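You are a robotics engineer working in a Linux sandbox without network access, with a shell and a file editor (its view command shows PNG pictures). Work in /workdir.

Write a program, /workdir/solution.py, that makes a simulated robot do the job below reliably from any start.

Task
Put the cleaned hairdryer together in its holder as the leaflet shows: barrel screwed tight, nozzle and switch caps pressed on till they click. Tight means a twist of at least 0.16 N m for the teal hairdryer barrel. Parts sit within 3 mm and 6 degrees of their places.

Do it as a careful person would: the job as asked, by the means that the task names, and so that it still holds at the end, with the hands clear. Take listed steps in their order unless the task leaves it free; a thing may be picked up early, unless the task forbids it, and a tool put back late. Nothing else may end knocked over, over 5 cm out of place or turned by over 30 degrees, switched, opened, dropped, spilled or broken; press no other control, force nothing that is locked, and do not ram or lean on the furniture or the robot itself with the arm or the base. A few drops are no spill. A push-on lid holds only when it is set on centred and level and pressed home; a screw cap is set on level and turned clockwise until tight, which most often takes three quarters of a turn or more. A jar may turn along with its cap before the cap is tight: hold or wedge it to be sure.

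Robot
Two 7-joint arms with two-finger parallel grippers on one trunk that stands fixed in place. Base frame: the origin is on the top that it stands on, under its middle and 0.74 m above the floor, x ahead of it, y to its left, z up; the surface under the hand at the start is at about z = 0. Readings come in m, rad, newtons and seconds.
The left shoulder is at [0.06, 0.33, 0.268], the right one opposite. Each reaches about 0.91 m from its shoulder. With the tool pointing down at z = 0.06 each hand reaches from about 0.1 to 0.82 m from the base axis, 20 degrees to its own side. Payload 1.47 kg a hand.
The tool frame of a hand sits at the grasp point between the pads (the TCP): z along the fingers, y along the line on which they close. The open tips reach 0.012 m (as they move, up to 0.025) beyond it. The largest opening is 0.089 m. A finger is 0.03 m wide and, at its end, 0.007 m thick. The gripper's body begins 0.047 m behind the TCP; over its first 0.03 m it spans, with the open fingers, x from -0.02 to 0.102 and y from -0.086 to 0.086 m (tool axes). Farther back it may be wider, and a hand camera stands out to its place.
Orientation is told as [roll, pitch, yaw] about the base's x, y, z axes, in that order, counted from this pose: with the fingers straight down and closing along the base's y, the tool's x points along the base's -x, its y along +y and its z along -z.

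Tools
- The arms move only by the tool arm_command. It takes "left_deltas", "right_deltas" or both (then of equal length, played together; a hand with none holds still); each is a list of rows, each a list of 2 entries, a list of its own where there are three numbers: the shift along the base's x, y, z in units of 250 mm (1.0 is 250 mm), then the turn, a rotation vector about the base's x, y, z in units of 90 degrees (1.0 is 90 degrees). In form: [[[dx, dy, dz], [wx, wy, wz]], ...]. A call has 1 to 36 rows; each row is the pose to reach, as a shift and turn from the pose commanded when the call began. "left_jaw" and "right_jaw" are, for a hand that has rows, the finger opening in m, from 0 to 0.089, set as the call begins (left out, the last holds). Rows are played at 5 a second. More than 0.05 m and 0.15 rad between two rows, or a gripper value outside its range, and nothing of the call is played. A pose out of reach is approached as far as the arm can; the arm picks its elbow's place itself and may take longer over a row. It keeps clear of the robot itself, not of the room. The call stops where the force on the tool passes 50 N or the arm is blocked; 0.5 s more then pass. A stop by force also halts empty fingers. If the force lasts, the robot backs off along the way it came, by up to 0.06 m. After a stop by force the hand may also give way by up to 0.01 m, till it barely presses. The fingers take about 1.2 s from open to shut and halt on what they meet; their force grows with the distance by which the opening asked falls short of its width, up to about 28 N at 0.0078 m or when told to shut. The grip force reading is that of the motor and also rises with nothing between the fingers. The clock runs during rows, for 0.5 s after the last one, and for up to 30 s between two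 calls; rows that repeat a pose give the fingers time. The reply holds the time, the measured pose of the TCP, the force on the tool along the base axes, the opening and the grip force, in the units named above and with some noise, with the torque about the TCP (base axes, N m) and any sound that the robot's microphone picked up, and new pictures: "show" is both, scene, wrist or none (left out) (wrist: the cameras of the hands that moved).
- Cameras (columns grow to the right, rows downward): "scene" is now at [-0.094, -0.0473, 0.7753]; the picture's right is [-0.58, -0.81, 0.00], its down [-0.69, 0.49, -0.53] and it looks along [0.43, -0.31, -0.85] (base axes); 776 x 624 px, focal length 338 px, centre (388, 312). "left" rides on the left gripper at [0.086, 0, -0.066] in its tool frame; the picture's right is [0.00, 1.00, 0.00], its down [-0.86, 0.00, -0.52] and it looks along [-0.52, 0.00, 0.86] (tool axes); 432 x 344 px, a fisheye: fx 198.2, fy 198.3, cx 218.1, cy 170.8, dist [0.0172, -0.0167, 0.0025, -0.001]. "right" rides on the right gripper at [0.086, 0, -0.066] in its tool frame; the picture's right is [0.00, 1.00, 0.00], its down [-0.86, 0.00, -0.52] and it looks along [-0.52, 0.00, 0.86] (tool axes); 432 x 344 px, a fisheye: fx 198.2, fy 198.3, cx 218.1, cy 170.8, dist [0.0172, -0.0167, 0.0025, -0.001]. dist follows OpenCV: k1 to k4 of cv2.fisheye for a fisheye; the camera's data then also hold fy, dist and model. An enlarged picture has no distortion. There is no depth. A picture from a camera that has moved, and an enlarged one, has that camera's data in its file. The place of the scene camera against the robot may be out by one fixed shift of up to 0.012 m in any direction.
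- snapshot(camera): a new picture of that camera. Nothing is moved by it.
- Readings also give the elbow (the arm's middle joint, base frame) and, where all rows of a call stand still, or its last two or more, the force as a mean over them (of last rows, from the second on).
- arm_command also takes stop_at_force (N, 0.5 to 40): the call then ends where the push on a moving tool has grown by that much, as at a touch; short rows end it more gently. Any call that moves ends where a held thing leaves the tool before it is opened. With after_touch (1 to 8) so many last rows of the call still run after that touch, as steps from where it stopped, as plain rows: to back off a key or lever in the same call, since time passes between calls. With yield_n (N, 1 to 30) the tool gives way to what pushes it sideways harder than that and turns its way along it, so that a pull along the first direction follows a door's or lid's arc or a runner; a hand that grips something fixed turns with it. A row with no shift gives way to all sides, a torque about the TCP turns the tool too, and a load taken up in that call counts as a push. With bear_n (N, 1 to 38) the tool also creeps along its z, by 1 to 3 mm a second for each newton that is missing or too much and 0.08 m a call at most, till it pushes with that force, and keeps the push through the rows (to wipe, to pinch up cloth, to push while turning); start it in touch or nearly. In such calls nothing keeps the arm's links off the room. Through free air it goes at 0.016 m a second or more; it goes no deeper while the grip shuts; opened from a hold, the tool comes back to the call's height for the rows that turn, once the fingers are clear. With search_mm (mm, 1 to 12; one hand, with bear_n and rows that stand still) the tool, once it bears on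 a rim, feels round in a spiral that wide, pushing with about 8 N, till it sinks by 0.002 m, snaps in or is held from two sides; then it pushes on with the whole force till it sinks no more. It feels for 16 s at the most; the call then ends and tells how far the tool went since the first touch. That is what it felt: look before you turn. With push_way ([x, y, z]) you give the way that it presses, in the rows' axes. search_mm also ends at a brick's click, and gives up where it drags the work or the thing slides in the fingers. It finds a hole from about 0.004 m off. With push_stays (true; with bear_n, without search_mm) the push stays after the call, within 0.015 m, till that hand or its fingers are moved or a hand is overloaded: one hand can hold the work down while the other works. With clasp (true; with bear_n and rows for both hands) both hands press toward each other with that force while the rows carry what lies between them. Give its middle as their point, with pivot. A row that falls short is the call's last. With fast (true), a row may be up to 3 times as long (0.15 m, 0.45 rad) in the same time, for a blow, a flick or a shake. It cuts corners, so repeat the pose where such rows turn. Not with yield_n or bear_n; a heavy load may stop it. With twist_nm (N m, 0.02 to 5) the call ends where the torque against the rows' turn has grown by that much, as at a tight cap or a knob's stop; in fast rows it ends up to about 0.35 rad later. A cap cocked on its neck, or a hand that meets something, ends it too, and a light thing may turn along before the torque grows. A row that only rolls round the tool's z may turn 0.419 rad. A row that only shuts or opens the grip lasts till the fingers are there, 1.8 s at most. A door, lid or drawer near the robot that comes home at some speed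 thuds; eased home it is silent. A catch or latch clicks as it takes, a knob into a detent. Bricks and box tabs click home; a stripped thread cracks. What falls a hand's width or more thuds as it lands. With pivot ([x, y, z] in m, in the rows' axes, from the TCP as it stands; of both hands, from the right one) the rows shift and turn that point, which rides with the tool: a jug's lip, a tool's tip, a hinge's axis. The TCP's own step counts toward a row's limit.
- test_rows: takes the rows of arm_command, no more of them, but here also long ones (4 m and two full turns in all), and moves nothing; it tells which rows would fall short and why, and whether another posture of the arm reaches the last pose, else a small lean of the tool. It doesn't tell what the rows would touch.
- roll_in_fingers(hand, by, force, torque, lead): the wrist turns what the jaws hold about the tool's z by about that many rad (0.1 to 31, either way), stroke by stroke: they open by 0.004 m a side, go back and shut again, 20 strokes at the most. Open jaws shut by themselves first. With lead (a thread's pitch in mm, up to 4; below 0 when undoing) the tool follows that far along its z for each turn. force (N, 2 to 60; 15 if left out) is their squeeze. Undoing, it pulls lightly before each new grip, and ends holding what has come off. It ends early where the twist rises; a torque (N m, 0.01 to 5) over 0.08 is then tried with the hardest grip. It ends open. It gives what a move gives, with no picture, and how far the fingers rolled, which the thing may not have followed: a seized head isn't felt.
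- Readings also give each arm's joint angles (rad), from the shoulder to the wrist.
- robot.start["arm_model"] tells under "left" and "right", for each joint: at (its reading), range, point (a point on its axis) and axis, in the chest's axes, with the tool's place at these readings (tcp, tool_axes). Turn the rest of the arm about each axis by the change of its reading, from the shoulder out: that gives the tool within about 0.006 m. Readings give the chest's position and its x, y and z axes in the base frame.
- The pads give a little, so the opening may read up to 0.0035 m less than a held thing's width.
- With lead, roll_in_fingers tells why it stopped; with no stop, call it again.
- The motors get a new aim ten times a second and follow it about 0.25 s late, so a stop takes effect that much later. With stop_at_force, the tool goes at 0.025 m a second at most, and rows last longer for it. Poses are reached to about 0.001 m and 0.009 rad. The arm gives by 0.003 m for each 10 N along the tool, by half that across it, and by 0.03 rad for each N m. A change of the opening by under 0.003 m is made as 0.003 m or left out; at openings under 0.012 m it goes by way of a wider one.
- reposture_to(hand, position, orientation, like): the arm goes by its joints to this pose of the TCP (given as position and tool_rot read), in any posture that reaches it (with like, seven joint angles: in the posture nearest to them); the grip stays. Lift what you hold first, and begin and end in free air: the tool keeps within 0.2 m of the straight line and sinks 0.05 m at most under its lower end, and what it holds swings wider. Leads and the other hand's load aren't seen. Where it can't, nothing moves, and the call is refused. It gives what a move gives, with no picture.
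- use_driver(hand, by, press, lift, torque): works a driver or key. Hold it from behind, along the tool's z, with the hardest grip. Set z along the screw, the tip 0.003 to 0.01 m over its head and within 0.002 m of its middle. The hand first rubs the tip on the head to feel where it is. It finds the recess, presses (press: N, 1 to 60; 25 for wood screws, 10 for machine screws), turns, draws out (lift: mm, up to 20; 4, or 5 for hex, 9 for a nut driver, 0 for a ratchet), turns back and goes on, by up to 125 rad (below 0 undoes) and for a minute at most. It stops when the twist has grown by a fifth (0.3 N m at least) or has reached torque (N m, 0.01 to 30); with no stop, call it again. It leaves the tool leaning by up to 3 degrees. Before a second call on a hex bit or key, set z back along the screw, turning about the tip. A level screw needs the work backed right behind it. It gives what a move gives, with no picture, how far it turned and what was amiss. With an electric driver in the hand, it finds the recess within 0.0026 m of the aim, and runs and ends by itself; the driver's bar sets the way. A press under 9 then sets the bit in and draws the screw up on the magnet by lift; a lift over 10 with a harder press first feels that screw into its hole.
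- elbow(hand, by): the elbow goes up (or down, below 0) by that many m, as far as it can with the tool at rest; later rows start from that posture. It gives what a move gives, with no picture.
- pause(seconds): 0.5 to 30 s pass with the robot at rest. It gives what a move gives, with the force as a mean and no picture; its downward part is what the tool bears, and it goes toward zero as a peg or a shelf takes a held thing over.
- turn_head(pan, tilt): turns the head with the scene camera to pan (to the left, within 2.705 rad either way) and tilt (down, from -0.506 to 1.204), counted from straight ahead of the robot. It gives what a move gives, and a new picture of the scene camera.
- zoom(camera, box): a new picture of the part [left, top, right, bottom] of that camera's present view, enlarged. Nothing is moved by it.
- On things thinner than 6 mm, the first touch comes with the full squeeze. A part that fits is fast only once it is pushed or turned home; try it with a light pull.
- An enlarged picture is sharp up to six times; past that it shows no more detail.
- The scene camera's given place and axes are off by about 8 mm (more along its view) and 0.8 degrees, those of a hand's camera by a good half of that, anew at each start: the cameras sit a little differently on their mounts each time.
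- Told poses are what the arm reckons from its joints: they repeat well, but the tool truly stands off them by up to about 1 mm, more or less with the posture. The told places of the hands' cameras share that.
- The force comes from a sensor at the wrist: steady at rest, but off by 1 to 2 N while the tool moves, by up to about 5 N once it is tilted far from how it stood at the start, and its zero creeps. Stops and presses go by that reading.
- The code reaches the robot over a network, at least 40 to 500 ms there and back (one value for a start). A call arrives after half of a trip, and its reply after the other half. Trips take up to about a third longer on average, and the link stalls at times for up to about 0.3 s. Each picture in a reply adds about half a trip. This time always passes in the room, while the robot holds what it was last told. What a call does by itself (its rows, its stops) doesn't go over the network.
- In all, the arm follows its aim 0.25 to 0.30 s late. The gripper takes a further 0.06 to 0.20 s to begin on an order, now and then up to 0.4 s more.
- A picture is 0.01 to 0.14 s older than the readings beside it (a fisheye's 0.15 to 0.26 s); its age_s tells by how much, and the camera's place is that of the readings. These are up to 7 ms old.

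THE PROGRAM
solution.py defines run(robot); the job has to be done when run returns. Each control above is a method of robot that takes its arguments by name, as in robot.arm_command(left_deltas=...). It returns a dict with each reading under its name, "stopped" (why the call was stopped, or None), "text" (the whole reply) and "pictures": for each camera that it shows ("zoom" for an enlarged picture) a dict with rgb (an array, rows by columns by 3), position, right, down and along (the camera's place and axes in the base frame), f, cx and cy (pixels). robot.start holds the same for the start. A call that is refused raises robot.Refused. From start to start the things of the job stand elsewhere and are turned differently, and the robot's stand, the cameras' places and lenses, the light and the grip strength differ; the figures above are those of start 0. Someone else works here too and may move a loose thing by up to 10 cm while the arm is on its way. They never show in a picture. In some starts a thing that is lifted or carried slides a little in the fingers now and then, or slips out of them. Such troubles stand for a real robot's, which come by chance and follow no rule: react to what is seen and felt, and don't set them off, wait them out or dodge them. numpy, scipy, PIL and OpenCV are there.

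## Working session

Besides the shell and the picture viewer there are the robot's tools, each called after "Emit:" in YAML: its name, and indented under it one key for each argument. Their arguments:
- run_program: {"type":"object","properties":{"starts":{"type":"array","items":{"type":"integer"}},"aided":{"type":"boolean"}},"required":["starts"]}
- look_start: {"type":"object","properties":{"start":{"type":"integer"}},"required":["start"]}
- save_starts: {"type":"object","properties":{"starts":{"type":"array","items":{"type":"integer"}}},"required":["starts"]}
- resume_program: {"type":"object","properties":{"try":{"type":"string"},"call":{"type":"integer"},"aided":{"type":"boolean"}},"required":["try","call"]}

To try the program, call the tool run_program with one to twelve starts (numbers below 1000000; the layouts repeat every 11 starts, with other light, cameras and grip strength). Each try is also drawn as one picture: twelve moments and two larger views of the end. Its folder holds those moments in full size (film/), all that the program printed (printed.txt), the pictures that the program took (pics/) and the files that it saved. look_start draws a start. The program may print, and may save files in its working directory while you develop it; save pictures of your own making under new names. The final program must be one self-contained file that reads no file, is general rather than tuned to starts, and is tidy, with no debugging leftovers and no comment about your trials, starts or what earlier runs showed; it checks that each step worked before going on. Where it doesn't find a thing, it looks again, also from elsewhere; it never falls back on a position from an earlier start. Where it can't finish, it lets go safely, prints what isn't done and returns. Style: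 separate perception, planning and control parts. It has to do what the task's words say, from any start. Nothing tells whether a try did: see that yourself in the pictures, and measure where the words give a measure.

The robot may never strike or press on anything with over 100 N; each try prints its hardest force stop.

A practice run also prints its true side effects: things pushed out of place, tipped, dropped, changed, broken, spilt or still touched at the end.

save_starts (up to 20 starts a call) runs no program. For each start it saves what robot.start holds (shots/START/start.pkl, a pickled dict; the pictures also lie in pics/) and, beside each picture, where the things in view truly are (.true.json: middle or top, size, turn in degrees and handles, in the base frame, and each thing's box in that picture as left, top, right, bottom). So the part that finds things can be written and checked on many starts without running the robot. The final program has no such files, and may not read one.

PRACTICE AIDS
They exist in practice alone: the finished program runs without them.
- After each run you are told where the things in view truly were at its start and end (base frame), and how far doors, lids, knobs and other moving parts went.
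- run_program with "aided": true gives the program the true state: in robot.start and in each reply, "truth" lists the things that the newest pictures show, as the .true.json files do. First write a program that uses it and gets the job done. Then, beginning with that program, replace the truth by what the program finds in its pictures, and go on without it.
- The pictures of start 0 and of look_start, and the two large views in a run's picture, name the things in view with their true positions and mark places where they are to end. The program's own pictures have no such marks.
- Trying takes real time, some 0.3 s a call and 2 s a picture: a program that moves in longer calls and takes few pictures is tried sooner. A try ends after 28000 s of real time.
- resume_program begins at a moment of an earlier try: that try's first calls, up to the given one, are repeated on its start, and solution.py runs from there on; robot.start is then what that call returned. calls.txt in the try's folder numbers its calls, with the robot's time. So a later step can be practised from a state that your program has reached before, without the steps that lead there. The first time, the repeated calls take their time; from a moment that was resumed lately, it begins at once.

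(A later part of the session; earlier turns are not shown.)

```bash
cd /workdir && cat src/a_base.py src/b_shapes.py
```

```text
"""Puts the hairdryer together in its holder, in the order that its leaflet shows.

The parts are found, and their poses measured, by laying edge models of them over the pictures of the right
hand's camera. The right arm does all the work; the left one is swung out of the way.
Lengths are in mm and angles in rad. A pose is a 4 x 4 matrix, in the base frame unless its name says otherwise.
"""
from dataclasses import dataclass, field, replace
from functools import cached_property, lru_cache, partial
from itertools import islice, product

import cv2
import numpy as np
from scipy.ndimage import maximum_filter, uniform_filter
from scipy.spatial.transform import Rotation

# ======================================================================================================================
# Geometry
# ======================================================================================================================

DEG = np.pi / 180
UP = np.array([0.0, 0.0, 1.0])


def shift(x, y, z):
    pose = np.eye(4)
    pose[:3, 3] = x, y, z
    return pose


def turn(x, y, z):
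    """The pose that turns by the rotation vector (x, y, z)."""
    pose = np.eye(4)
    pose[:3, :3] = cv2.Rodrigues(np.array([x, y, z], float))[0]
    return pose


def inverse(pose):
    return np.linalg.inv(pose)


def apply(pose, points):
    return np.asarray(points) @ pose[:3, :3].T + pose[:3, 3]


def place_of(pose):
    return pose[:3, 3]


def moved(pose, by):
    return shift(*by) @ pose


def at_height(pose, z):
    return moved(pose, UP * (z - pose[2, 3]))


def turn_between(start, end):
    """The rotation vector, about the base's axes, that takes one orientation to the other."""
    return Rotation.from_matrix(end[:3, :3] @ start[:3, :3].T).as_rotvec()


def wrapped(angle):
    return (angle + np.pi) % (2 * np.pi) - np.pi


def bearing(vector):
    return float(np.arctan2(vector[1], vector[0]))


def toward(angle):
    return np.array([np.cos(angle), np.sin(angle), 0.0])


def tilt_of(pose):
    return float(np.arccos(np.clip(pose[2, 2], -1, 1)))


def apart(a, b):
    """The distance between two places, seen from above."""
    return float(np.hypot(a[0] - b[0], a[1] - b[1]))


def tool_pose(place, heading, lean=0.0):
    """Fingers down, the camera's side facing `heading` and lowered by `lean`; the fingers close level."""
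    return shift(*place) @ turn(0, 0, heading) @ turn(0, lean, 0) @ turn(np.pi, 0, 0)


def heading_of(tool):
    return bearing(tool[:3, 1]) + np.pi / 2


def lean_of(tool):
    return float(np.arctan2(-tool[2, 0], -tool[2, 2]))


def straight(start, end, step=45.0, swing=0.14):
    """Poses on the straight way from `start` (left out) to `end`."""
    way, rotation = place_of(end) - place_of(start), turn_between(start, end)
    count = max(1, int(np.ceil(max(np.linalg.norm(way) / step, np.linalg.norm(rotation) / swing))))
    poses = []
    for share in np.arange(1, count + 1) / count:
        pose = turn(*rotation * share) @ start
        pose[:3, 3] = place_of(start) + way * share
        poses.append(pose)
    return poses


def through(corners, step=45.0, swing=0.14):
    return [pose for a, b in zip(corners, corners[1:]) for pose in straight(a, b, step, swing)]


# ======================================================================================================================
# Models of the things
# ======================================================================================================================

SAMPLING = 3.5  # between the samples on a model's edges


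def unit(vectors):
    return vectors / np.maximum(np.linalg.norm(vectors, axis=-1, keepdims=True), 1e-9)


def edge_samples(starts, ends, left, right, sharp):
    """Rows of (point, direction, normal of either face, is it sharp) along straight edges."""
    starts, ends, left, right = (np.reshape(a, (-1, 3)) for a in np.broadcast_arrays(starts, ends, left, right))
    count = max(1, round(np.linalg.norm(ends - starts, axis=1).mean() / SAMPLING))
    rest = np.c_[unit(ends - starts), left, right, np.full(len(starts), float(sharp))]
    return np.vstack([np.c_[starts + (ends - starts) * (i + 0.5) / count, rest] for i in range(count)])


def drawn(corners, normal=UP):
    """Edge samples of a line that is drawn on a flat face."""
    return np.vstack([edge_samples(np.array(a, float), np.array(b, float), normal, normal, True)
                      for a, b in zip(corners, corners[1:])])


def rectangle(x, y, z, length, width):
    return drawn([(x + a * length / 2, y + b * width / 2, z) for a, b in ((1, 1), (-1, 1), (-1, -1), (1, -1), (1, 1))])


def circle(radius, z, count=12, x=0.0, y=0.0):
    return np.array([toward(a) * radius + (x, y, z) for a in np.linspace(0, 2 * np.pi, count, endpoint=False)])


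class Turned:
    """A solid round about z. Its profile of (radius, z, is it a sharp edge) runs outward, up the outside, and inward.

    `squash` lists (z, ratio) where the section is narrower in y; a `power` above 2 squares the section off.
    """

    def __init__(self, profile, at=None, squash=((0, 1),), power=2):
        self.profile, self.squash, self.power = np.array(profile, float), np.array(squash, float).T, power
        self.at = np.eye(4) if at is None else at
        heights = self.profile[:, 1]
        self.outside = self.profile[np.flatnonzero(heights == heights.min())[-1]:np.argmax(heights) + 1]

    def contains(self, points, slack):
        x, y, z = np.moveaxis(apply(inverse(self.at), points), -1, 0)
        radii, heights = self.outside[:, 0], self.outside[:, 1]
        reach = (np.abs(x) ** self.power + np.abs(y / np.interp(z, *self.squash)) ** self.power) ** (1 / self.power)
        bore, floor, _ = self.profile[-1]
        hollow = (reach < bore - slack) & (z > floor + slack) & (floor < heights[-1])
        within = (reach < np.interp(z, heights, radii) + slack) & (z > heights[0] - slack) & (z < heights[-1] + slack)
        return within & ~hollow

    def edges(self):
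        count = 4 * max(6, round(self.profile[:, 0].max() * np.pi / 2 / SAMPLING))
        angle = np.linspace(0, 2 * np.pi, count, endpoint=False)

        def rings(angles):
            x, y = np.cos(angles), np.sin(angles)
            scale = (np.abs(x) ** self.power + np.abs(y) ** self.power) ** (-1 / self.power)
            rows = [(0, self.profile[0, 1], 0), *self.profile, (0, self.profile[-1, 1], 0)]
            return apply(self.at, [np.c_[r * scale * x, r * scale * y * np.interp(z, *self.squash), z + 0 * x]
                                   for r, z, _ in rows])

        ring = rings(angle)
        around = rings(angle + 1e-3) - rings(angle - 1e-3)
        normal = unit(np.cross(around[1:] + around[:-1], ring[1:] - ring[:-1]))
        before, after = unit(normal + np.roll(normal, 1, 1)), unit(normal + np.roll(normal, -1, 1))
        rims = [np.c_[ring[i], unit(around[i]), normal[i - 1], normal[i], np.full(count, sharp)]
                for i, sharp in enumerate(self.profile[:, 2], 1)]
        walls = [edge_samples(ring[i], ring[i + 1], before[i], after[i], False) for i in range(1, len(ring) - 2)]
        return np.vstack(rims + walls)


class Prism:
    """A convex outline of (x, z) corners, listed counter-clockwise and drawn out from -y to y."""

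    def __init__(self, corners, y, at=None):
        self.corners, self.y, self.at = np.insert(np.array(corners, float), 1, 0, axis=1), y, np.eye(4) if at is None else at
        self.normals = unit(np.cross((0, 1, 0), np.roll(self.corners, -1, 0) - self.corners))

    def contains(self, points, slack):
        local = apply(inverse(self.at), points)
        beyond = local @ self.normals.T - (self.corners * self.normals).sum(1)
        return np.all(beyond < slack, axis=-1) & (np.abs(local[..., 1]) < self.y + slack)

    def edges(self):
        corners, normals, side = apply(self.at, self.corners), self.normals @ self.at[:3, :3].T, self.at[:3, 1]
        rows = []
        for i, corner in enumerate(corners):
            rows.append(edge_samples(corner - side * self.y, corner + side * self.y, normals[i - 1], normals[i], True))
            rows += [edge_samples(corners[i - 1] + out * self.y, corner + out * self.y, normals[i - 1], out, True)
                     for out in (side, -side)]
        return np.vstack(rows)


def block(x0, x1, y, z0, z1, at=None):
    return Prism([(x0, z0), (x1, z0), (x1, z1), (x0, z1)], y, at)


@dataclass(eq=False)
class Shape:
    """What a thing is made of and looks like, in its own frame: z up from the middle of its foot."""
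    name: str
    solids: list
    lines: list = field(default_factory=list)  # edges that are not those of its solids
    colours: dict = field(default_factory=dict)  # colour: points on the surface that have it
    extras: list = field(default_factory=list)  # solids whose edges are too faint to measure by
    period: float = 0.0  # the turn about z after which it looks the same; 0 for a round thing
    rests: tuple = ((0, 0),)  # how it may lie on a flat top: its tilt, and its turn about its own z, in degrees

    @cached_property
    def edges(self):
        return np.vstack([solid.edges() for solid in self.solids] + self.lines)

    @cached_property
    def face_offsets(self):
        return (self.edges[:, 6:12].reshape(-1, 2, 3) * self.edges[:, None, :3]).sum(2)

    @cached_property
    def points(self):
        """Points all over its surface."""
        points = np.vstack([solid.edges()[:, :3] for solid in self.solids + self.extras])
        return points[np.unique(np.round(points / 3), axis=0, return_index=True)[1]]

    @cached_property
    def middle(self):
        return (self.points.min(0) + self.points.max(0)) / 2

    @cached_property
    def radius(self):
        return float(np.linalg.norm(self.points - self.middle, axis=1).max())

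    @cached_property
    def height(self):
        return float(max(solid.edges()[:, 2].max() for solid in self.solids))

    def contains(self, points, slack=0.0):
        inside = np.zeros(len(points), bool)
        near = np.linalg.norm(points - self.middle, axis=1) < self.radius + abs(slack) + SAMPLING
        if near.any():
            inside[near] = np.any([solid.contains(points[near], slack) for solid in self.solids + self.extras], axis=0)
        return inside


@dataclass(eq=False)
class Body:
    """A shape at a pose."""
    shape: Shape
    pose: np.ndarray

    @property
    def place(self):
        return place_of(self.pose)

    @property
    def middle(self):
        return apply(self.pose, self.shape.middle)

    @property
    def points(self):
        return apply(self.pose, self.shape.points)

    def contains(self, points, slack=0.0):
        return self.shape.contains(apply(inverse(self.pose), points), slack)


def wall(radius, low, high, count=12):
    return np.vstack([circle(radius, z, count) for z in np.linspace(low, high, 3)])


def patch(x, y, z, length, width):
    return np.array([(x + a * length / 2, y + b * width / 2, z) for a in (-1, 0, 1) for b in (-1, 1)])


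def post(inner, outer, width, at):
    """A post of the holder, with its lead-in."""
    return Prism([(inner, PLATE_Z), (outer, PLATE_Z), (outer, 35.3), (inner + 3.1, 35.3), (inner, 30.2)], width / 2, at)


STEM_X = {"red": 62.3, "blue": 98.3}  # the switches on the housing's handle
PATCH_Z = 30.0
PLATE_Z = 12.0
ALONG_X = turn(0, np.pi / 2, 0)

HOLDER = Shape(
    "holder",
    [block(-59.6, 159.6, 49.8, 0, 11)] + [post(34.1, 46, 13.6, turn(0, 0, a * DEG)) for a in (60, -60, 135, -135)]
    + [post(17, 28, 15.2, shift(128.2, 0, 0) @ turn(0, 0, a * DEG)) for a in (90, -90)],
    lines=[drawn([*ring, ring[0]]) for x in (-48.4, 148.4) for y in (-38.5, 38.5) for ring in [circle(3.8, 13, 8, x, y)]],
    colours={"grey": np.vstack([patch(x, 0, PLATE_Z, 50, w) for x in (-20, 50, 120) for w in (20, 70)])},
    period=2 * np.pi)

HOUSING = Shape(
    "housing",
    [Turned([(33, 0, 0), (33, 43.5, 1), (29.1, 43.5, 0), (29.1, 53.5, 1), (27.1, 53.5, 1), (27.1, 3.5, 0)]),
     Turned([(14, 28, 0), (14, 139, 0), (10.3, 142, 0)], shift(0, 0, 14) @ ALONG_X, squash=((0, 1.12),), power=5.5)],
    lines=[rectangle(x, 0, PATCH_Z, 26.2, 18.4) for x in STEM_X.values()],
    extras=[Turned([(9, 142, 0), (8, 156, 0)], shift(0, 0, 14) @ ALONG_X)]
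    + [Turned([(3, PATCH_Z, 0), (3, 38, 0)], shift(x, 0, 0)) for x in STEM_X.values()],
    colours={"teal": np.vstack([wall(33, 10, 38, 8), patch(126, 0, 28, 16, 18)]),
             **{colour: patch(x, 0, PATCH_Z, 20, 13) for colour, x in STEM_X.items()}},
    period=2 * np.pi)

FILTER = Shape(
    "filter",
    [Turned([(25.5, 0, 0), (25.5, 4.4, 1), (22.55, 4.4, 1), (6.5, 4.4, 1), (6.5, 19.4, 0), (5.5, 20.9, 0)])],
    colours={"pale": np.vstack([circle(24, 4.4), circle(2, 21, 4)]), "grey": circle(16, 4.4)},
    rests=((0, 0), (140.5, 0)))

MOTOR = Shape(
    "motor", [Turned([(22.45, 0, 1), (25.5, 0, 0), (25.5, 28.4, 1), (22.45, 28.4, 1), (13.7, 28.4, 0), (13.7, 41.7, 1), (13.7, 45.6, 1),
                      (13.7, 60.4, 0), (11.55, 64.7, 1)])],
    colours={"black": np.vstack([wall(25.4, 6, 22), circle(24, 28)]), "steel": circle(6, 65)},
    rests=((0, 0), (90, 0), (108.3, 0)))

COIL = Shape(
    "coil",
    [Turned([(14.7, 0, 1), (17.5, 0, 0), (18.2, 1, 1), (18.2, 16.5, 1), (15, 16.5, 0)])]
    + [Prism([(-18.2, 17), (18.2, 17), (18.2, 62), (15.5, 68), (-15.5, 68), (-18.2, 62)], 0.6, turn(0, 0, a * DEG))
       for a in (0, 60, 120)],
    colours={"copper": wall(17.7, 26, 54)}, extras=[Turned([(17.7, 21, 0), (17.7, 58, 0)])], period=60 * DEG, rests=((0, 0), (90, 0), (90, 30)))

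SLEEVE = Shape(
    "sleeve", [Turned([(19.4, 0, 1), (21.1, 0, 1), (21.1, 91, 1), (19.4, 91, 1), (19.4, 85, 0)])],
    colours={"beige": wall(21.1, 20, 75)}, rests=((0, 0), (90, 0)))

BARREL = Shape(
    "barrel",
    [Turned([(29.5, 0, 1), (32, 0, 1), (32.2, 2, 0), (32.4, 6.5, 1), (32.7, 12, 0), (31.7, 19, 0), (29.9, 26, 0), (27.9, 32, 0),
             (26.3, 40, 0), (26.1, 50, 0), (25.4, 70, 0), (25.1, 89.5, 1), (22.2, 89.5, 0), (22.2, 104.7, 1),
             (19.5, 104.7, 1), (19.5, 98, 0)])],
    colours={"teal": np.vstack([circle(r, z) for r, z in ((31.7, 19), (26.3, 40), (25.4, 70), (22.2, 98))])},
    rests=((0, 0), (95.6, 0)))

GRILLE = Shape(
    "grille", [Turned([(17.5, 0, 0), (18.3, 6.2, 0), (22.1, 6.2, 0), (22.1, 15.4, 1), (15.95, 15.4, 1), (15.95, 12, 0)])],
    colours={"steel": np.vstack([circle(19, 15.5), circle(1, 15.5, 3)])}, rests=((0, 0), (90, 0), (180, 0)))

NOZZLE = Shape(
    "nozzle", [Turned([(23, 0, 1), (26, 0, 1), (26, 25.7, 0), (29, 62, 1), (27, 62.01, 1), (27, 60, 0)],
                      squash=((25.7, 1), (62, 0.224), (62.01, 0.17)))],
    colours={"black": np.vstack([wall(26, 5, 24), circle(1, 45) * (27.6, 15.5, 1)])}, period=np.pi,
    rests=((0, 0), (118.2, 90), (90, 90)))

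CAPS = {colour: Shape(colour + " cap", [Turned([(8, 0, 0), (8, 12.2, 0), (6.7, 13.8, 0)])],
                      colours={colour: np.vstack([circle(4, 14, 6), circle(8, 7, 8)])},
                      rests=((0, 0), (90, 0), (180, 0))) for colour in STEM_X}

PARTS = [HOUSING, FILTER, MOTOR, COIL, SLEEVE, BARREL, GRILLE, NOZZLE, *CAPS.values()]

BASES = {"right": np.array([60.0, -330.0, 0.0]), "left": np.array([60.0, 330.0, 0.0])}
STAND = Body(Shape("robot's mast and bases", [Turned([(radius, 0, 0), (radius, 330, 0)], shift(*place)) for place, radius in (
    ((0, 0, 0), 55), (BASES["right"], 65), (BASES["left"], 65))]), np.eye(4))

FULLY_OPEN = 89.0


def fingertips(opening):
    """How far the fingertips reach beyond the tool's origin: they swing on links as the gripper shuts."""
    return 12 + 55 * (np.sqrt(1 - (0.644 - (FULLY_OPEN - opening) / 110) ** 2) - 0.765)


@lru_cache(maxsize=256)
def gripper(opening):
    """The gripper, its camera and the wrist in the tool's frame, for an opening in whole mm."""
    tip, half = fingertips(opening), opening / 2
    widest = min(half + 45, 86)
    knuckle = [(half, -70), (widest, -70), (widest, -45), (half + 17, tip - 42), (half, tip - 42)]
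    fingers = [solid for at in (turn(0, 0, np.pi / 2), turn(0, 0, -np.pi / 2)) for solid in (
        block(half, half + 7, 15, tip - 42, tip, at), block(half, half + 13, 8, tip - 42, tip - 9, at),
        Prism(knuckle, 14, at))]
    return Shape("gripper", fingers + [
        block(-23, 23, 52, -80, -47), block(-38, 38, 52, -165, -78), block(-58, -33, 25, -128, -85),
        block(70, 103, 22, -105, -72), Turned([(50, -290, 0), (50, -200, 0), (40, -195, 0), (40, -160, 0)])])
```

```bash
cd /workdir && cat src/e_plan.py
```

```text
# ======================================================================================================================
# Planning
# ======================================================================================================================

BASE = BASES["right"]
TRAVEL_Z = 270.0  # at this height the empty hand passes over the whole hairdryer
CLEARANCE = 22.0  # by which a part is carried over the things on its way
AZIMUTHS = (-100 * DEG, 68 * DEG)  # between these the right arm swings clear of the robot's mast
WRIST = 247.0  # from the tool's origin back to the wrist
FREE_RADIUS = 450.0  # farther from the arm's base furniture may overhang, except straight above the parts
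MOST_TWIST = 2.55  # of the wrist, from where the camera faces away from the arm's base
MOST_LEAN = 62 * DEG
LEANS = np.array([0, 15, 25, 35, 45, 55, -15, -25, -35, -45, -55]) * DEG
HEADINGS = np.arange(24) * 15 * DEG


@dataclass(frozen=True)
class Grip:
    """A way to hold a part: `point`, in its frame, lies between the pads, `depth` behind the fingertips."""
    point: tuple
    width: float
    opening: float
    depth: float = 0.0
    sides: int = 24  # from how many sides, counted from the part's x, the camera may face it
    tumbled: bool = False  # it is for a part that does not stand upright


GRIPS = {
    HOUSING: [Grip((55, 0, 6), 32, 48, sides=2), Grip((0, 0, 27), 66, 82)],
    FILTER: [Grip((0, 0, 10.5), 13, 19), Grip((0, 0, 2.2), 51, 66, depth=7, tumbled=True)],
    MOTOR: [Grip((0, 0, 49), 27.4, 38), Grip((0, 0, 50), 27.4, 44, depth=7, tumbled=True)],
    COIL: [Grip((0, 0, 36), 36, 50, sides=6), Grip((0, 0, 36), 36, 50), Grip((0, 0, 42), 36, 54, depth=9, tumbled=True)],
    SLEEVE: [Grip((0, 0, 56.5), 42, 56), Grip((0, 0, 55), 42, 60, depth=11, tumbled=True)],
    BARREL: [Grip((0, 0, 62.5), 51.5, 66), Grip((0, 0, 65), 52.5, 72, depth=16, tumbled=True)],
    GRILLE: [Grip((0, 0, 7.6), 43.5, 56), Grip((0, 0, 9), 43.5, 60, depth=5, tumbled=True)],
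    NOZZLE: [Grip((0, 0, 8.5), 52, 66), Grip((0, 0, 16), 52, 72, depth=7, tumbled=True)],
    **{cap: [Grip((0, 0, 6), 16, 27), Grip((0, 0, 7), 16, 30, depth=4.5, tumbled=True)] for cap in CAPS.values()}}

# The tilts in degrees, the best first, at which a part may be let go on the table. From a small one it drops upright.
RELEASES = {
    HOUSING: (0,), FILTER: (0, 25, 50, 140.5), MOTOR: (0, 20, 108.3), COIL: (0, 90), SLEEVE: (0, 90), BARREL: (0, 95.6),
    GRILLE: (0, 25, 50, 70, 90, 180), NOZZLE: (0, 12, 25, 118.2), **{cap: (0, 15, 30, 90, 115, 180) for cap in CAPS.values()}}


@dataclass(frozen=True)
class Step:
    """A step of the leaflet. Heights are those of the part's foot over the table."""
    part: Shape
    onto: Shape  # what it is centred on
    seat: float
    entry: float  # the top of what it has to pass on its way down
    touch: float = 0.0  # how far over its seat it stops when it is only set on
    fastening: str = ""
    leans: tuple = (0, 15, 25, -15, -25)  # in degrees, at which the tool may put it in
    along: float = 0.0  # from the cup along the handle


STEPS = [
    Step(HOUSING, HOLDER, seat=12, entry=36),
    Step(FILTER, HOUSING, seat=15.5, entry=66),
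    Step(MOTOR, HOUSING, seat=20.5, entry=66),
    Step(COIL, MOTOR, seat=72, entry=86),
    Step(SLEEVE, COIL, seat=49.5, entry=140),
    Step(BARREL, HOUSING, seat=56, entry=141, touch=7, fastening="screw", leans=(0,)),
    Step(GRILLE, BARREL, seat=154.5, entry=161),
    Step(NOZZLE, BARREL, seat=145.7, entry=170, touch=10, fastening="snap", leans=(0,)),
    *(Step(CAPS[colour], HOUSING, seat=43, entry=51, touch=1.5, fastening="snap", leans=(25, 35), along=x)
      for colour, x in STEM_X.items())]


def seat_of(step, scene):
    """The pose in which the leaflet shows the part, as the things under it truly stand."""
    frame = scene.fixed[HOLDER if step.part is HOUSING else HOUSING].pose
    x, y, _ = apply(scene.fixed[step.onto].pose, (step.along, 0, 0))
    return shift(x, y, step.seat) @ turn(0, 0, bearing(frame[:3, 0]))


def axis_of(step, scene):
    """Where the part is to be centred in the end: what goes into the cup has play there, and follows the holder."""
    return place_of(seat_of(step if step.onto is BARREL or step.along else replace(step, onto=HOLDER), scene))


def is_seated(step, body, scene):
    """Whether a body is within the task's bounds of its place. A click or a thread has told that better than a view."""
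    off, period = body.place - axis_of(step, scene), step.part.period
    twist = bearing(body.pose[:3, 0]) - bearing(seat_of(step, scene)[:3, 0])
    twist = abs((twist + period / 2) % period - period / 2) if period > 3 else 0
    errors = np.hypot(*off[:2]) / 3, abs(off[2]) / 3.5, max(tilt_of(body.pose), twist) / (6 * DEG)
    return max(errors) < (1.5 if step.fastening else 1)


def station(azimuth, twist=0.0, radius=300.0, height=TRAVEL_Z, lean=0.0, base=BASE):
    """A pose on the ring round an arm's base along which its tool travels."""
    return tool_pose(base + toward(azimuth) * radius + UP * height, azimuth + twist, lean)


def ring_place(tool, base=BASE):
    """The azimuth, twist and radius of the station from which a pose is reached."""
    wrist = apply(tool, (0, 0, -WRIST))
    azimuth = np.clip(bearing(wrist - base), *AZIMUTHS)
    return np.array([azimuth, wrapped(heading_of(tool) - azimuth), np.clip(apart(place_of(tool), base), 260, 330)])


def in_bounds(tool):
    """Whether the wrist is neither wound up too far nor leaning out to where there may be furniture."""
    room = max(FREE_RADIUS, apart(place_of(tool), BASE) + 15)
    return abs(ring_place(tool)[1]) < MOST_TWIST and apart(apply(tool, (0, 0, -WRIST)), BASE) < room


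def swing(first, last, **where):
    """The stations from one place on the ring to another."""
    count = int(max(abs(last[0] - first[0]) / 0.35, abs(last[1] - first[1]))) + 2
    return [station(*place, **where) for place in np.linspace(first, last, count)]


def way_down(tool, near):
    """The corners of the way from the ring by `near` to `tool`. Far out it stays low, under furniture's edges."""
    outward = toward(bearing(place_of(near) - BASE))
    radius = apart(place_of(near), BASE)
    height = max(TRAVEL_Z - max(radius - 420, 0), near[2, 3])
    above = moved(at_height(near, height), outward * max(240 - radius, 0))
    return [station(*ring_place(above)), above, near, tool]


def backed(tool, by=70.0):
    return tool @ shift(0, 0, -by)


def natural_joints(azimuth, twist):
    """About the joint angles of the arm at a station, with its elbow straight up."""
    return np.array([azimuth, -0.5, 0, 2.3, 0, 1.3, -twist])


class Kinematics:
    """The right arm in its natural posture, with the elbow straight over the line from shoulder to wrist."""

    def __init__(self, start):
        model, chest = start["arm_model"]["right"], np.array(start["chest position"])
        self.at = np.array(model["at"])
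        self.points, self.axes = (model["point"] + chest) * 1000, unit(np.array(model["axis"]))
        self.tool = shift(*(model["tcp"] + chest) * 1000)
        self.tool[:3, :3] = Rotation.from_matrix(np.transpose(model["tool_axes"])).as_matrix()

    def forward(self, joints):
        """For rows of joint angles, the tool's poses, and how each joint shifts and turns the tool."""
        poses, points, axes = np.tile(np.eye(4), (len(joints), 1, 1)), [], []
        for point, axis, angles in zip(self.points, self.axes, (joints - self.at).T):
            points.append(poses[:, :3] @ np.append(point, 1))
            axes.append(poses[:, :3, :3] @ axis)
            turns = np.tile(np.eye(4), (len(joints), 1, 1))
            turns[:, :3, :3] = Rotation.from_rotvec(np.outer(angles, axis)).as_matrix()
            poses = poses @ shift(*point) @ turns @ shift(*-point)
        tools = poses @ self.tool
        return tools, np.moveaxis(np.dstack([np.cross(axes, tools[:, :3, 3] - points) / WRIST, axes]), 0, 2)

    def joints(self, tools):
        """The joint angles for each of the tool's poses; nan for one that is out of reach."""
        tools, joints = np.array(tools), np.array([natural_joints(*ring_place(tool)[:2]) for tool in tools])
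        for _ in range(25):
            reached, effects = self.forward(joints)
            effects[:, :, 2] = 0
            turns = Rotation.from_matrix(tools[:, :3, :3] @ reached[:, :3, :3].swapaxes(1, 2)).as_rotvec()
            miss = np.c_[(tools - reached)[:, :3, 3] / WRIST, turns]
            damped = effects @ effects.swapaxes(1, 2) + 1e-3 * np.eye(6)
            step = (effects.swapaxes(1, 2) @ np.linalg.solve(damped, miss[..., None]))[..., 0]
            joints += step / np.maximum(np.abs(step).max(1, keepdims=True) / 0.3, 1)
        return np.where(np.abs(miss).max(1, keepdims=True) < 0.005, joints, np.nan)

    def strains(self, tools):
        """How awkward each pose is; infinite where a joint is at its end or the wrist so straight that it may flip."""
        _, shoulder, _, elbow, roll, wrist, twist = self.joints(tools).T
        possible = np.all([np.abs(shoulder) < 1.7, elbow > 0.4, elbow < 3.1, np.abs(roll) < 1.6, wrist > 0.3,
                           np.abs(twist) < 2.92, [in_bounds(tool) for tool in tools]], axis=0)
        tight = np.maximum([elbow - 2.9, 0.5 - wrist, (1.6 - elbow) / 5, (np.abs(twist) - 2.6) / 2], 0) / 0.1
        return np.where(possible, (tight ** 2).sum(0) + (twist / 2.2) ** 2 + (roll / 1.5) ** 2, np.inf)

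    def follows(self, corners):
        """Whether the arm can go through the corners without leaving its posture."""
        poses = through(corners)
        return np.isfinite(self.strains(poses)).all() and np.abs(np.diff(self.joints(poses), axis=0)).max() < 1


def thinned(points, size=4.0):
    return points[np.unique(np.round(points / size), axis=0, return_index=True)[1]]


class Obstacles:
    """The points that the gripper and its load keep clear of, each group with its margin."""

    CELL, CELLS = 5.0, 400  # of the relief, whose middle is the origin

    def __init__(self, scene, but):
        fixed = [body.points for body in scene.fixed.values()]
        loose = [body.points for body in scene.loose.values() if body.shape is not but]
        self.groups = [(thinned(np.vstack(points)), margin)
                       for points, margin in ((fixed, 1), (loose, 3), ([scene.boards, thinned(STAND.points, 10)], 6)) if points]
        things, heights = np.vstack(fixed + loose), np.zeros((self.CELLS, self.CELLS))
        np.maximum.at(heights, self.cells(things), things[:, 2])
        self.relief = maximum_filter(heights, 7)

    def cells(self, points):
        return tuple(np.clip(points[:, :2] / self.CELL + self.CELLS / 2, 0, self.CELLS - 1).astype(int).T)

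    def headroom(self, points):
        """How far the points are over the table and the things on it."""
        return (points[:, 2] - self.relief[self.cells(points)]).min()

    def miss(self, body, spare=0.0):
        return not any(body.contains(points, margin + spare).any() for points, margin in self.groups)

    def crowding(self, body):
        """0 for a body that has room to spare, rising to 3 for one that has none; infinite where it hits a thing."""
        return next((cost for spare, cost in ((24, 0), (12, 0.7), (5, 1.5), (0, 3)) if self.miss(body, spare)), np.inf)

    def allow(self, corners, load):
        """Whether a body that is given in the tool's frame can go along the corners."""
        return all(self.miss(Body(load.shape, tool @ load.pose)) for tool in through(corners[::-1], step=12))


@dataclass
class Move:
    """How a part is fetched, how it then sits in the tool's frame, and how it is carried to its goal."""
    grip: Grip
    fetch: list
    load: Body
    carry: list = None  # it ends a little over the goal
    goal: np.ndarray = None  # the part's pose
    seats: bool = False  # the goal is its seat, not a place on the table from which it can be taken better

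    @property
    def tool(self):
        return self.goal @ inverse(self.load.pose)


def lowest_tip(tool, grip):
    return apply(tool, [(x, y * (grip.opening / 2 + 7), fingertips(grip.width)) for x in (-15, 15) for y in (-1, 1)])[:, 2].min()


def grasps(body):
    """The grips that suit a body as it rests, each with a pose of the tool. The pads stay off what it rests on.

    Round a lying part the tool may also be rolled a little, away from something that stands beside it.
    """
    tumbled, lying, floor = tilt_of(body.pose) > 0.3, is_lying(body), body.points[:, 2].min() + 2.2
    for grip in GRIPS[body.shape]:
        headings = bearing(body.pose[:3, 2 if lying else 0]) + HEADINGS[::12 if lying else 24 // grip.sides]
        stances = [(lean, 0) for lean in LEANS] + [(0, -0.25), (0, 0.25)] * (lying and not body.shape.period)
        for heading, (lean, roll) in product(headings, stances * (grip.tumbled == tumbled)):
            for aside in (0, -10, 10) if tumbled else [np.clip(14 * np.sin(lean), -6, 6)]:
                tool = tool_pose(apply(body.pose, grip.point), heading, lean)
                tool = body.pose @ turn(0, 0, roll) @ inverse(body.pose) @ tool
                tool = tool @ shift(-aside, 0, grip.depth - fingertips(grip.width))
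                lift = max(floor - lowest_tip(tool, grip), 0)
                if not tumbled or lift <= grip.depth:
                    yield grip, moved(tool, UP * lift)


class Planner:
    """Finds the next move of a step. `reaches` tells whether the arm stays clear of the robot on a way down."""

    def __init__(self, scene, step, kinematics, reaches):
        self.scene, self.step, self.kinematics, self.reaches = scene, step, kinematics, reaches
        self.obstacles = Obstacles(scene, but=step.part)

    def next_move(self, failed):
        """Puts the part in if it can be; else stands it up, or at least moves it, where there is more room."""
        body = self.scene.loose[self.step.part]
        options, moves = list(grasps(body)), []
        for (grip, tool), cost in zip(options, self.costs(options)):
            cost += 6 * abs(lean_of(tool) - self.step.leans[0] * DEG) + 2 * GRIPS[body.shape].index(grip) + 20 * abs(tool[2, 1])
            cost += 3 * sum(np.allclose(tool[:3, :3], other[:3, :3], atol=0.3) for other in failed)
            load = Body(body.shape, inverse(tool) @ body.pose)
            cost += grip.tumbled * abs(apply(load.pose, grip.point)[0]) / 3
            if np.isfinite(cost) and not gripper(round(grip.width + 2)).contains(load.points).any():
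                moves.append((cost, Move(grip, way_down(tool, backed(tool)), load)))
        moves = [move for _, move in sorted(moves, key=lambda pair: pair[0])]
        for goals in (self.seats, *(partial(self.rests, tilt=tilt) for tilt in RELEASES[body.shape])):
            for move in moves:
                if self.completes(move, move.fetch[-1], goals(move)) and self.fetches(move):
                    return move
        return None

    def way_out(self, move, tool):
        """Gives a move whose part is in the hand a goal on the table; tells whether there is one."""
        return any(self.completes(move, tool, self.rests(move, tilt)) for tilt in RELEASES[self.step.part])

    def allows(self, move):
        """Whether the hand still has room at the move's goal, as the part now sits in it."""
        hand = Body(gripper(move.grip.opening), move.tool)
        return self.obstacles.miss(hand, -1.5) and hand.points[:, 2].min() > -2

    def costs(self, options):
        """How awkward and how crowded each pair of grip and tool pose is; infinite for one that can't be taken."""
        costs = self.kinematics.strains([tool for _, tool in options]) if options else []
        for index in np.flatnonzero(np.isfinite(costs)):
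            grip, tool = options[index]
            hand = Body(gripper(grip.opening), tool)
            over_table = hand.points[hand.shape.points[:, 2] < -20, 2].min()
            fits = over_table > 8 and lowest_tip(tool, grip) > 0.5
            costs[index] += self.obstacles.crowding(hand) + max(25 - over_table, 0) / 5 if fits else np.inf
        return costs

    def fetches(self, move):
        hand = Body(gripper(move.grip.opening), np.eye(4))
        return self.kinematics.follows(move.fetch) and self.obstacles.allow(move.fetch, hand) and self.reaches(move.fetch)

    def completes(self, move, start, goals):
        """Gives the move the best of the goals that its part can be carried to from `start`; tells if there is one."""
        hand = Body(gripper(move.grip.opening), np.eye(4))
        tools = [goal @ inverse(move.load.pose) for goal, _ in goals]
        costs = np.add(self.costs([(move.grip, tool) for tool in tools]), [cost for _, cost in goals])
        for index in np.argsort(costs)[:min(np.isfinite(costs).sum(), 8)]:
            goal, tool = goals[index][0], tools[index]
            near = moved(tool, UP * (self.step.entry - self.step.seat + 15 if move.seats else 25))
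            for least in (0, 150):
                carry = self.carry(start, near, least, np.vstack([hand.points, move.load.points]))
                if (self.kinematics.follows([start, *carry, tool]) and self.obstacles.allow([start, *carry, tool], hand)
                        and self.obstacles.allow(carry, move.load) and self.reaches(way_down(tool, near))):
                    move.carry, move.goal = carry, goal
                    return True
        return False

    def carry(self, start, end, least, points):
        """The way along the ring, as low as the things on the table let these points of the tool's frame go."""
        stations = swing(ring_place(start), ring_place(end))
        corners = [at_height(start, TRAVEL_Z), *stations, at_height(end, TRAVEL_Z)]
        poses = corners[:1] + through(corners, step=25)
        heights = TRAVEL_Z + CLEARANCE - np.array([self.obstacles.headroom(apply(pose, points)) for pose in poses])
        heights[[0, -1]] = np.maximum(heights[[0, -1]], (start[2, 3], end[2, 3]))
        gone = np.cumsum([apart(place_of(a), place_of(b)) for a, b in zip(poses[:1] + poses, poses)])
        heights = np.max(heights - 1.5 * np.maximum(np.abs(gone - gone[:, None]) - 15, 0), axis=1)
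        return [at_height(pose, max(height, least)) for pose, height in zip(poses, heights)] + [end]

    def seats(self, move):
        """The poses in which the part may be put in, each with a cost. A screw wants the wrist wound back."""
        step, move.seats = self.step, True
        if move.grip.tumbled or round(lean_of(move.fetch[-1]) / DEG) not in step.leans:
            return []
        turns = np.arange(0, 2 * np.pi - 0.01, step.part.period) if step.part.period else HEADINGS
        goals = [seat_of(step, self.scene) @ turn(0, 0, angle) for angle in turns]
        twists = [ring_place(goal @ inverse(move.load.pose))[1] for goal in goals]
        return [(goal, 4 * (MOST_TWIST - twist) * (step.fastening == "screw")) for goal, twist in zip(goals, twists)]

    def rests(self, move, tilt):
        """The poses at this tilt in which the part may be set on the table, each with a cost."""
        shape, goals, move.seats = self.step.part, [], False
        leans = {wrapped(lean_of(inverse(move.load.pose)) + side * tilt * DEG) for side in (1, -1)}
        for spot, heading, lean in product(self.free_spots, HEADINGS[::2], leans):
            if abs(lean) <= MOST_LEAN:
                body = Body(shape, tool_pose(spot, heading, lean) @ move.load.pose)
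                body.pose = moved(body.pose, spot - (*body.middle[:2], body.points[:, 2].min()))
                radial = abs(body.pose[:3, 2] @ toward(bearing(spot - BASE)))
                goals.append((body.pose, 5 * radial + 2 * self.obstacles.crowding(body)))
        return goals

    @cached_property
    def free_spots(self):
        """The bare places within easy reach that have the most room around them."""
        spots = [BASE + toward(azimuth * DEG) * radius for azimuth in range(-75, 56, 8) for radius in (260, 295, 330, 370)]
        points = np.vstack([points for points, _ in self.obstacles.groups])
        holder = self.scene.fixed[HOLDER].middle
        here = self.scene.loose[self.step.part].middle if self.step.part in self.scene.loose else holder
        room = [min(np.hypot(*(points - spot)[:, :2].T).min(), 110) - (apart(spot, here) + apart(spot, holder)) / 15
                for spot in spots]
        return [spots[i] for i in np.argsort(room)[::-1] if self.scene.bare(spots[i], 70)][:4]
```

```bash
cd /workdir && cat src/f_arm.py src/g_scout.py
```

```text
# ======================================================================================================================
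# Control
# ======================================================================================================================

MOST_ROWS = 36
TIGHT = 0.27  # N m: safely over the 0.16 that the task asks for
DOWN = [0, 0, -1]
ALL_ROUND = np.array([-2.4, -0.8, 0.8, 2.4])  # angles of the wrist for views from all sides


class Setback(Exception):
    """Something did not go as planned; the step can be tried again."""


class Failure(Exception):
    """The job can't go on."""


class Arm:
    """An arm with its gripper and camera."""

    def __init__(self, robot, side):
        self.robot, self.side, self.base, self.reply = robot, side, BASES[side], robot.start
        self.mount, self.tested, self.heard, self.holds = Mount(), {}, "", False
        self.lens = View(robot.start["pictures"][side], self.mount, None)
        self.camera = inverse(self.tool) @ self.lens.told

    def reading(self, name):
        return np.array(self.reply[f"{self.side}_{name}"])

    @property
    def tool(self):
        pose = shift(*self.reading("position") * 1000)
        pose[:3, :3] = Rotation.from_euler("xyz", self.reading("tool_rot")).as_matrix()
        return pose @ turn(0, np.pi, 0)

    @property
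    def opening(self):
        return float(self.reading("grip_width")) * 1000

    @property
    def wrist_turn(self):
        """The last joint's angle: it grows as the tool turns clockwise, seen from above."""
        return float(self.reading("joint angles")[6])

    def off(self, pose):
        """How far the tool is from a pose, with turns counted at the length of a finger."""
        tool = self.tool
        return max(np.linalg.norm(place_of(pose) - place_of(tool)), 60 * np.linalg.norm(turn_between(tool, pose)))

    def rows(self, start, poses):
        return {f"{self.side}_deltas": [[list((place_of(pose) - place_of(start)) / 250),
                                         list(turn_between(start, pose) / (np.pi / 2))] for pose in poses]}

    def follow(self, poses, **options):
        """Plays the poses; tells why the robot stopped on the way, if it did."""
        start = self.tool
        for first in range(0, len(poses), MOST_ROWS):
            part = poses[first:first + MOST_ROWS]
            self.reply, start = self.robot.arm_command(**self.rows(start, part), **options), part[-1]
            self.heard += "".join(line for line in self.reply["text"].splitlines() if "heard" in line)
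            if self.holds and ("left the tool" in self.reply["text"] or self.opening < 4):
                raise Setback("the part has slipped out of the fingers")
            if self.reply["stopped"]:
                return self.reply["stopped"]
        return None

    def sweep(self, corners, step):
        """Goes through the corners in free air; tells whether it got to the last one."""
        poses = through([self.tool, *corners], step)
        stopped = self.follow(poses + poses[-1:] * 2)
        if stopped:
            raise Setback(f"the arm was {stopped}")
        return self.off(corners[-1]) < 4

    def go(self, corners, step=40.0):
        if not (self.sweep(corners, step) or self.sweep(corners[-1:], step)):
            raise Setback("the arm did not get where it was sent")

    def settle(self, pose):
        """Comes down on a pose nearby in short steps, each of which takes out what the last one missed by."""
        for height in (8, 4, 0):
            self.go([moved(pose, UP * height)], 15)
        if self.off(pose) > 0.6:
            self.go([pose])

    def feel(self, pose, force, step):
        """Goes slowly to a pose; tells whether the tool met something on the way."""
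        poses = straight(self.tool, pose, step)
        return self.follow(poses + poses[-1:], stop_at_force=force) is not None

    def ease(self):
        """Draws back till the tool no longer presses down."""
        for _ in range(3):
            push = self.reading("contact_force")[2]
            if push > 4:
                self.follow([moved(self.tool, UP * 0.25 * push)] * 2)

    def jaws(self, opening):
        self.holds = False
        self.follow([self.tool], **{f"{self.side}_jaw": opening / 1000})
        self.holds = opening == 0 and self.opening > 4

    def turn_wrist(self, angle):
        """Turns the tool about its own axis till the last joint stands at this angle."""
        self.go([self.tool @ turn(0, 0, by) for by in np.linspace(0, angle - self.wrist_turn, 4)[1:]])

    def ascend(self):
        """Goes straight up to the ring, and there takes up the natural posture again if it has left it."""
        top, above = way_down(self.tool, self.tool)[:2]
        arrived = self.off(top) < 4 or self.sweep([above, top], 35)
        _, _, swivel, _, roll, wrist, twist = self.reading("joint angles")
        if not arrived or abs(swivel) > 2 or abs(roll) > 1.5 or wrist < 0 or abs(twist) > 2.9:
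            azimuth, _, radius = ring_place(top)
            top = station(azimuth, 0, radius) @ turn(0, np.pi, 0)
            self.robot.reposture_to(hand=self.side, position=list(place_of(top) / 1000),
                                    orientation=list(Rotation.from_matrix(top[:3, :3]).as_euler("xyz")),
                                    like=list(natural_joints(azimuth, 0)))
            self.reply = self.robot.pause(seconds=0.5)

    def route(self, goal):
        """The stations from here along the ring to the one from which `goal` is reached."""
        here = ring_place(self.tool, self.base)
        here[1] = wrapped(here[1] + self.wrist_turn) - self.wrist_turn
        return swing(here, ring_place(goal))

    def travel(self, goal):
        """Goes by way of the ring to a pose at about its height."""
        self.ascend()
        self.go(self.route(goal)[1:] + [goal])

    def reaches(self, way):
        """Whether the arm could travel to a way down from the ring and follow it."""
        key = np.round(np.r_[self.tool.ravel(), way[-1].ravel()], 1).tobytes()
        if key not in self.tested:
            answer = self.robot.test_rows(**self.rows(self.tool, self.route(way[1]) + way[1:]))
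            self.tested[key] = "every row is in reach" in answer["text"]
        return self.tested[key]

    def view(self, picture):
        return View(picture, self.mount, Body(gripper(round(self.opening)), self.tool))

    def wide_view(self):
        return self.view(self.robot.snapshot(camera=self.side)["pictures"][self.side])

    def view_of(self, place, radius):
        """An enlarged view of what lies within `radius` of a place."""
        seen = apply(inverse(self.tool @ self.camera @ self.mount.error), place)
        size = np.array(self.lens.rgb.shape[1::-1])
        half = np.clip(self.lens.focus[0] * np.arctan2(radius, np.linalg.norm(seen)), 36, 135)
        middle = np.clip(self.lens.pixels(seen), half, size - half)
        box = [float(edge) for edge in (*(middle - half), *(middle + half))]
        return self.view(self.robot.zoom(camera=self.side, box=box)["pictures"]["zoom"])

    def close_view(self, body):
        return self.view_of(body.middle, body.shape.radius + 15)


class Scout:
    """Takes the arm's camera where it is needed, and keeps the scene up to date."""

    def __init__(self, arm, scene):
        self.arm, self.scene = arm, scene
        self.last_seen = {}  # the places of parts that have gone missing

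    def scan(self, azimuths, far):
        """Goes round the ring, and at each azimuth yields a view of the table: near the arm's base, or far from it."""
        self.arm.ascend()
        for azimuth in np.clip(azimuths, *AZIMUTHS):
            pose = station(azimuth, radius=330, lean=-22 * DEG) if far else station(azimuth)
            self.arm.go(self.arm.route(pose)[1:-1] + [pose])
            yield self.arm.view_of(BASE + toward(azimuth) * (450 if far else 255), 190)

    def look_around(self, body, height, angles):
        """Views of a body from straight above its foot, with the wrist at each of the angles."""
        arm, views = self.arm, []
        arm.go([at_height(arm.tool, height), tool_pose((*body.place[:2], height), heading_of(arm.tool))], 20)
        for angle in sorted(angles, reverse=bool(arm.wrist_turn > np.mean(angles))):
            arm.turn_wrist(angle)
            views.append(arm.close_view(body))
        return views

    def hover(self, place):
        self.arm.travel(tool_pose((*place[:2], TRAVEL_Z), bearing(place - BASE)))

    def survey(self, offset):
        """Looks over the whole table for all that isn't found yet. The holder serves to measure the camera's mount."""
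        scene, wide = self.scene, []
        scene.overview = list(self.scan(np.linspace(*AZIMUTHS, 7) + offset, far=False))
        for view in self.scan(np.linspace(*AZIMUTHS[::-1], 8) + offset, far=True):
            scene.overview.append(view)
            wide.append(self.arm.wide_view())
        if HOLDER in scene.fixed:
            scene.find_parts()
        elif scene.find_holder():
            self.hover(scene.fixed[HOLDER].place)
            close = self.look_around(scene.fixed[HOLDER], 140, ALL_ROUND)
            scene.calibrate([], scene.overview + close, reach=8)
            scene.find_parts()
            scene.calibrate(scene.loose.values(), scene.overview + close, reach=3)
            scene.find_boards(wide)

    def find_all(self):
        """Surveys the table, from other places if need be, till the holder and all the parts are found."""
        for offset in (0, 10 * DEG, -7 * DEG):
            if len(self.scene.loose) < len(PARTS):
                self.survey(offset)
        if HOLDER not in self.scene.fixed:
            raise Failure("the holder is nowhere to be seen")

    def search_near(self, part, place):
        """Looks for a part around a place, from three sides."""
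        azimuths, radius = bearing(place - BASE) + np.array([-20, 0, 20]) * DEG, apart(place, BASE)
        views = list(self.scan(azimuths, far=False)) if radius < 450 else []
        views += self.scan(azimuths[::-1], far=True) if radius > 270 else []
        return self.scene.find(part, views, place, 180, least=0.88)

    def search_seat(self, step):
        """Looks whether a part has fallen onto its seat."""
        body = Body(step.part, moved(seat_of(step, self.scene), UP * step.touch))
        self.hover(body.place)
        if self.scene.shows_afloat(body, self.look_around(body, self.scene.top(body) + 40, ALL_ROUND)):
            self.scene.loose[step.part] = body

    def locate(self, step):
        """Makes sure that the place of the step's part is known."""
        part, loose = step.part, self.scene.loose
        if part not in loose and part in self.last_seen:
            place = self.last_seen[part]
            if not self.search_near(part, place) and apart(place, place_of(seat_of(step, self.scene))) < 100:
                self.search_seat(step)
        for offset in (10 * DEG, -7 * DEG):
            if part not in loose:
                self.survey(offset)
        if part not in loose:
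            raise Failure(f"the {part.name} is nowhere to be seen")

    def lose(self, part, place):
        self.scene.loose.pop(part, None)
        self.last_seen[part] = place * (1, 1, 0)

    def check_surroundings(self, body):
        """From above a part, checks that it and its neighbours are still where they were."""
        above, changed = self.arm.tool, []
        for old in self.scene.gone(self.arm.view_of(body.middle, 200)):
            self.lose(old.shape, old.middle)
            if self.search_near(old.shape, old.middle) and apart(self.scene.loose[old.shape].middle, old.middle) < 5:
                self.scene.loose[old.shape] = old
            else:
                changed.append(old.shape.name)
        if changed:
            raise Setback(f"moved from its place: {', '.join(changed)}")
        if self.arm.off(above) > 4:
            self.arm.travel(above)

    def check_place(self, body):
        """Measures a loose part again from where the hand is, near or around it; gives the view of it."""
        view, expected = self.arm.close_view(body), body.middle
        if not self.scene.still_shows(body, view):
            self.lose(body.shape, expected)
            raise Setback(f"the {body.shape.name} is not where it was")
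        if apart(body.middle, expected) > 5:
            raise Setback(f"the {body.shape.name} has shifted")
        return view

    def inspect(self, step, body):
        """Measures a part that was put in from several sides, and checks that it sits in its place."""
        scene, part, left_at = self.scene, step.part, body.pose
        two_sides = np.clip(self.arm.wrist_turn, -1.6, 1.6) + np.array([-0.8, 0.8])
        for angles in (ALL_ROUND if part is HOUSING else two_sides, ALL_ROUND * 0.9):
            body.pose = shift(*place_of(left_at)[:2], step.seat) @ turn(0, 0, bearing(left_at[:3, 0]))
            views = self.look_around(body, scene.top(body) + 40, angles)
            if part is HOUSING:
                scene.calibrate([body], views, reach=3, freedom=0.15)
            seen = Body(part, body.pose)
            shown = scene.shows_afloat(seen, views)
            if shown and is_seated(step, seen, scene):
                align([on_table(body, 2)], views, scene.bodies())
                scene.fixed[part] = body
                return
        if step.fastening:
            raise Failure(f"the {part.name} is fastened, but is not seen in its place")
        self.lose(part, body.place)
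        if shown:
            scene.loose[part] = seen
        raise Setback(f"the {part.name} does not sit in its place")
```

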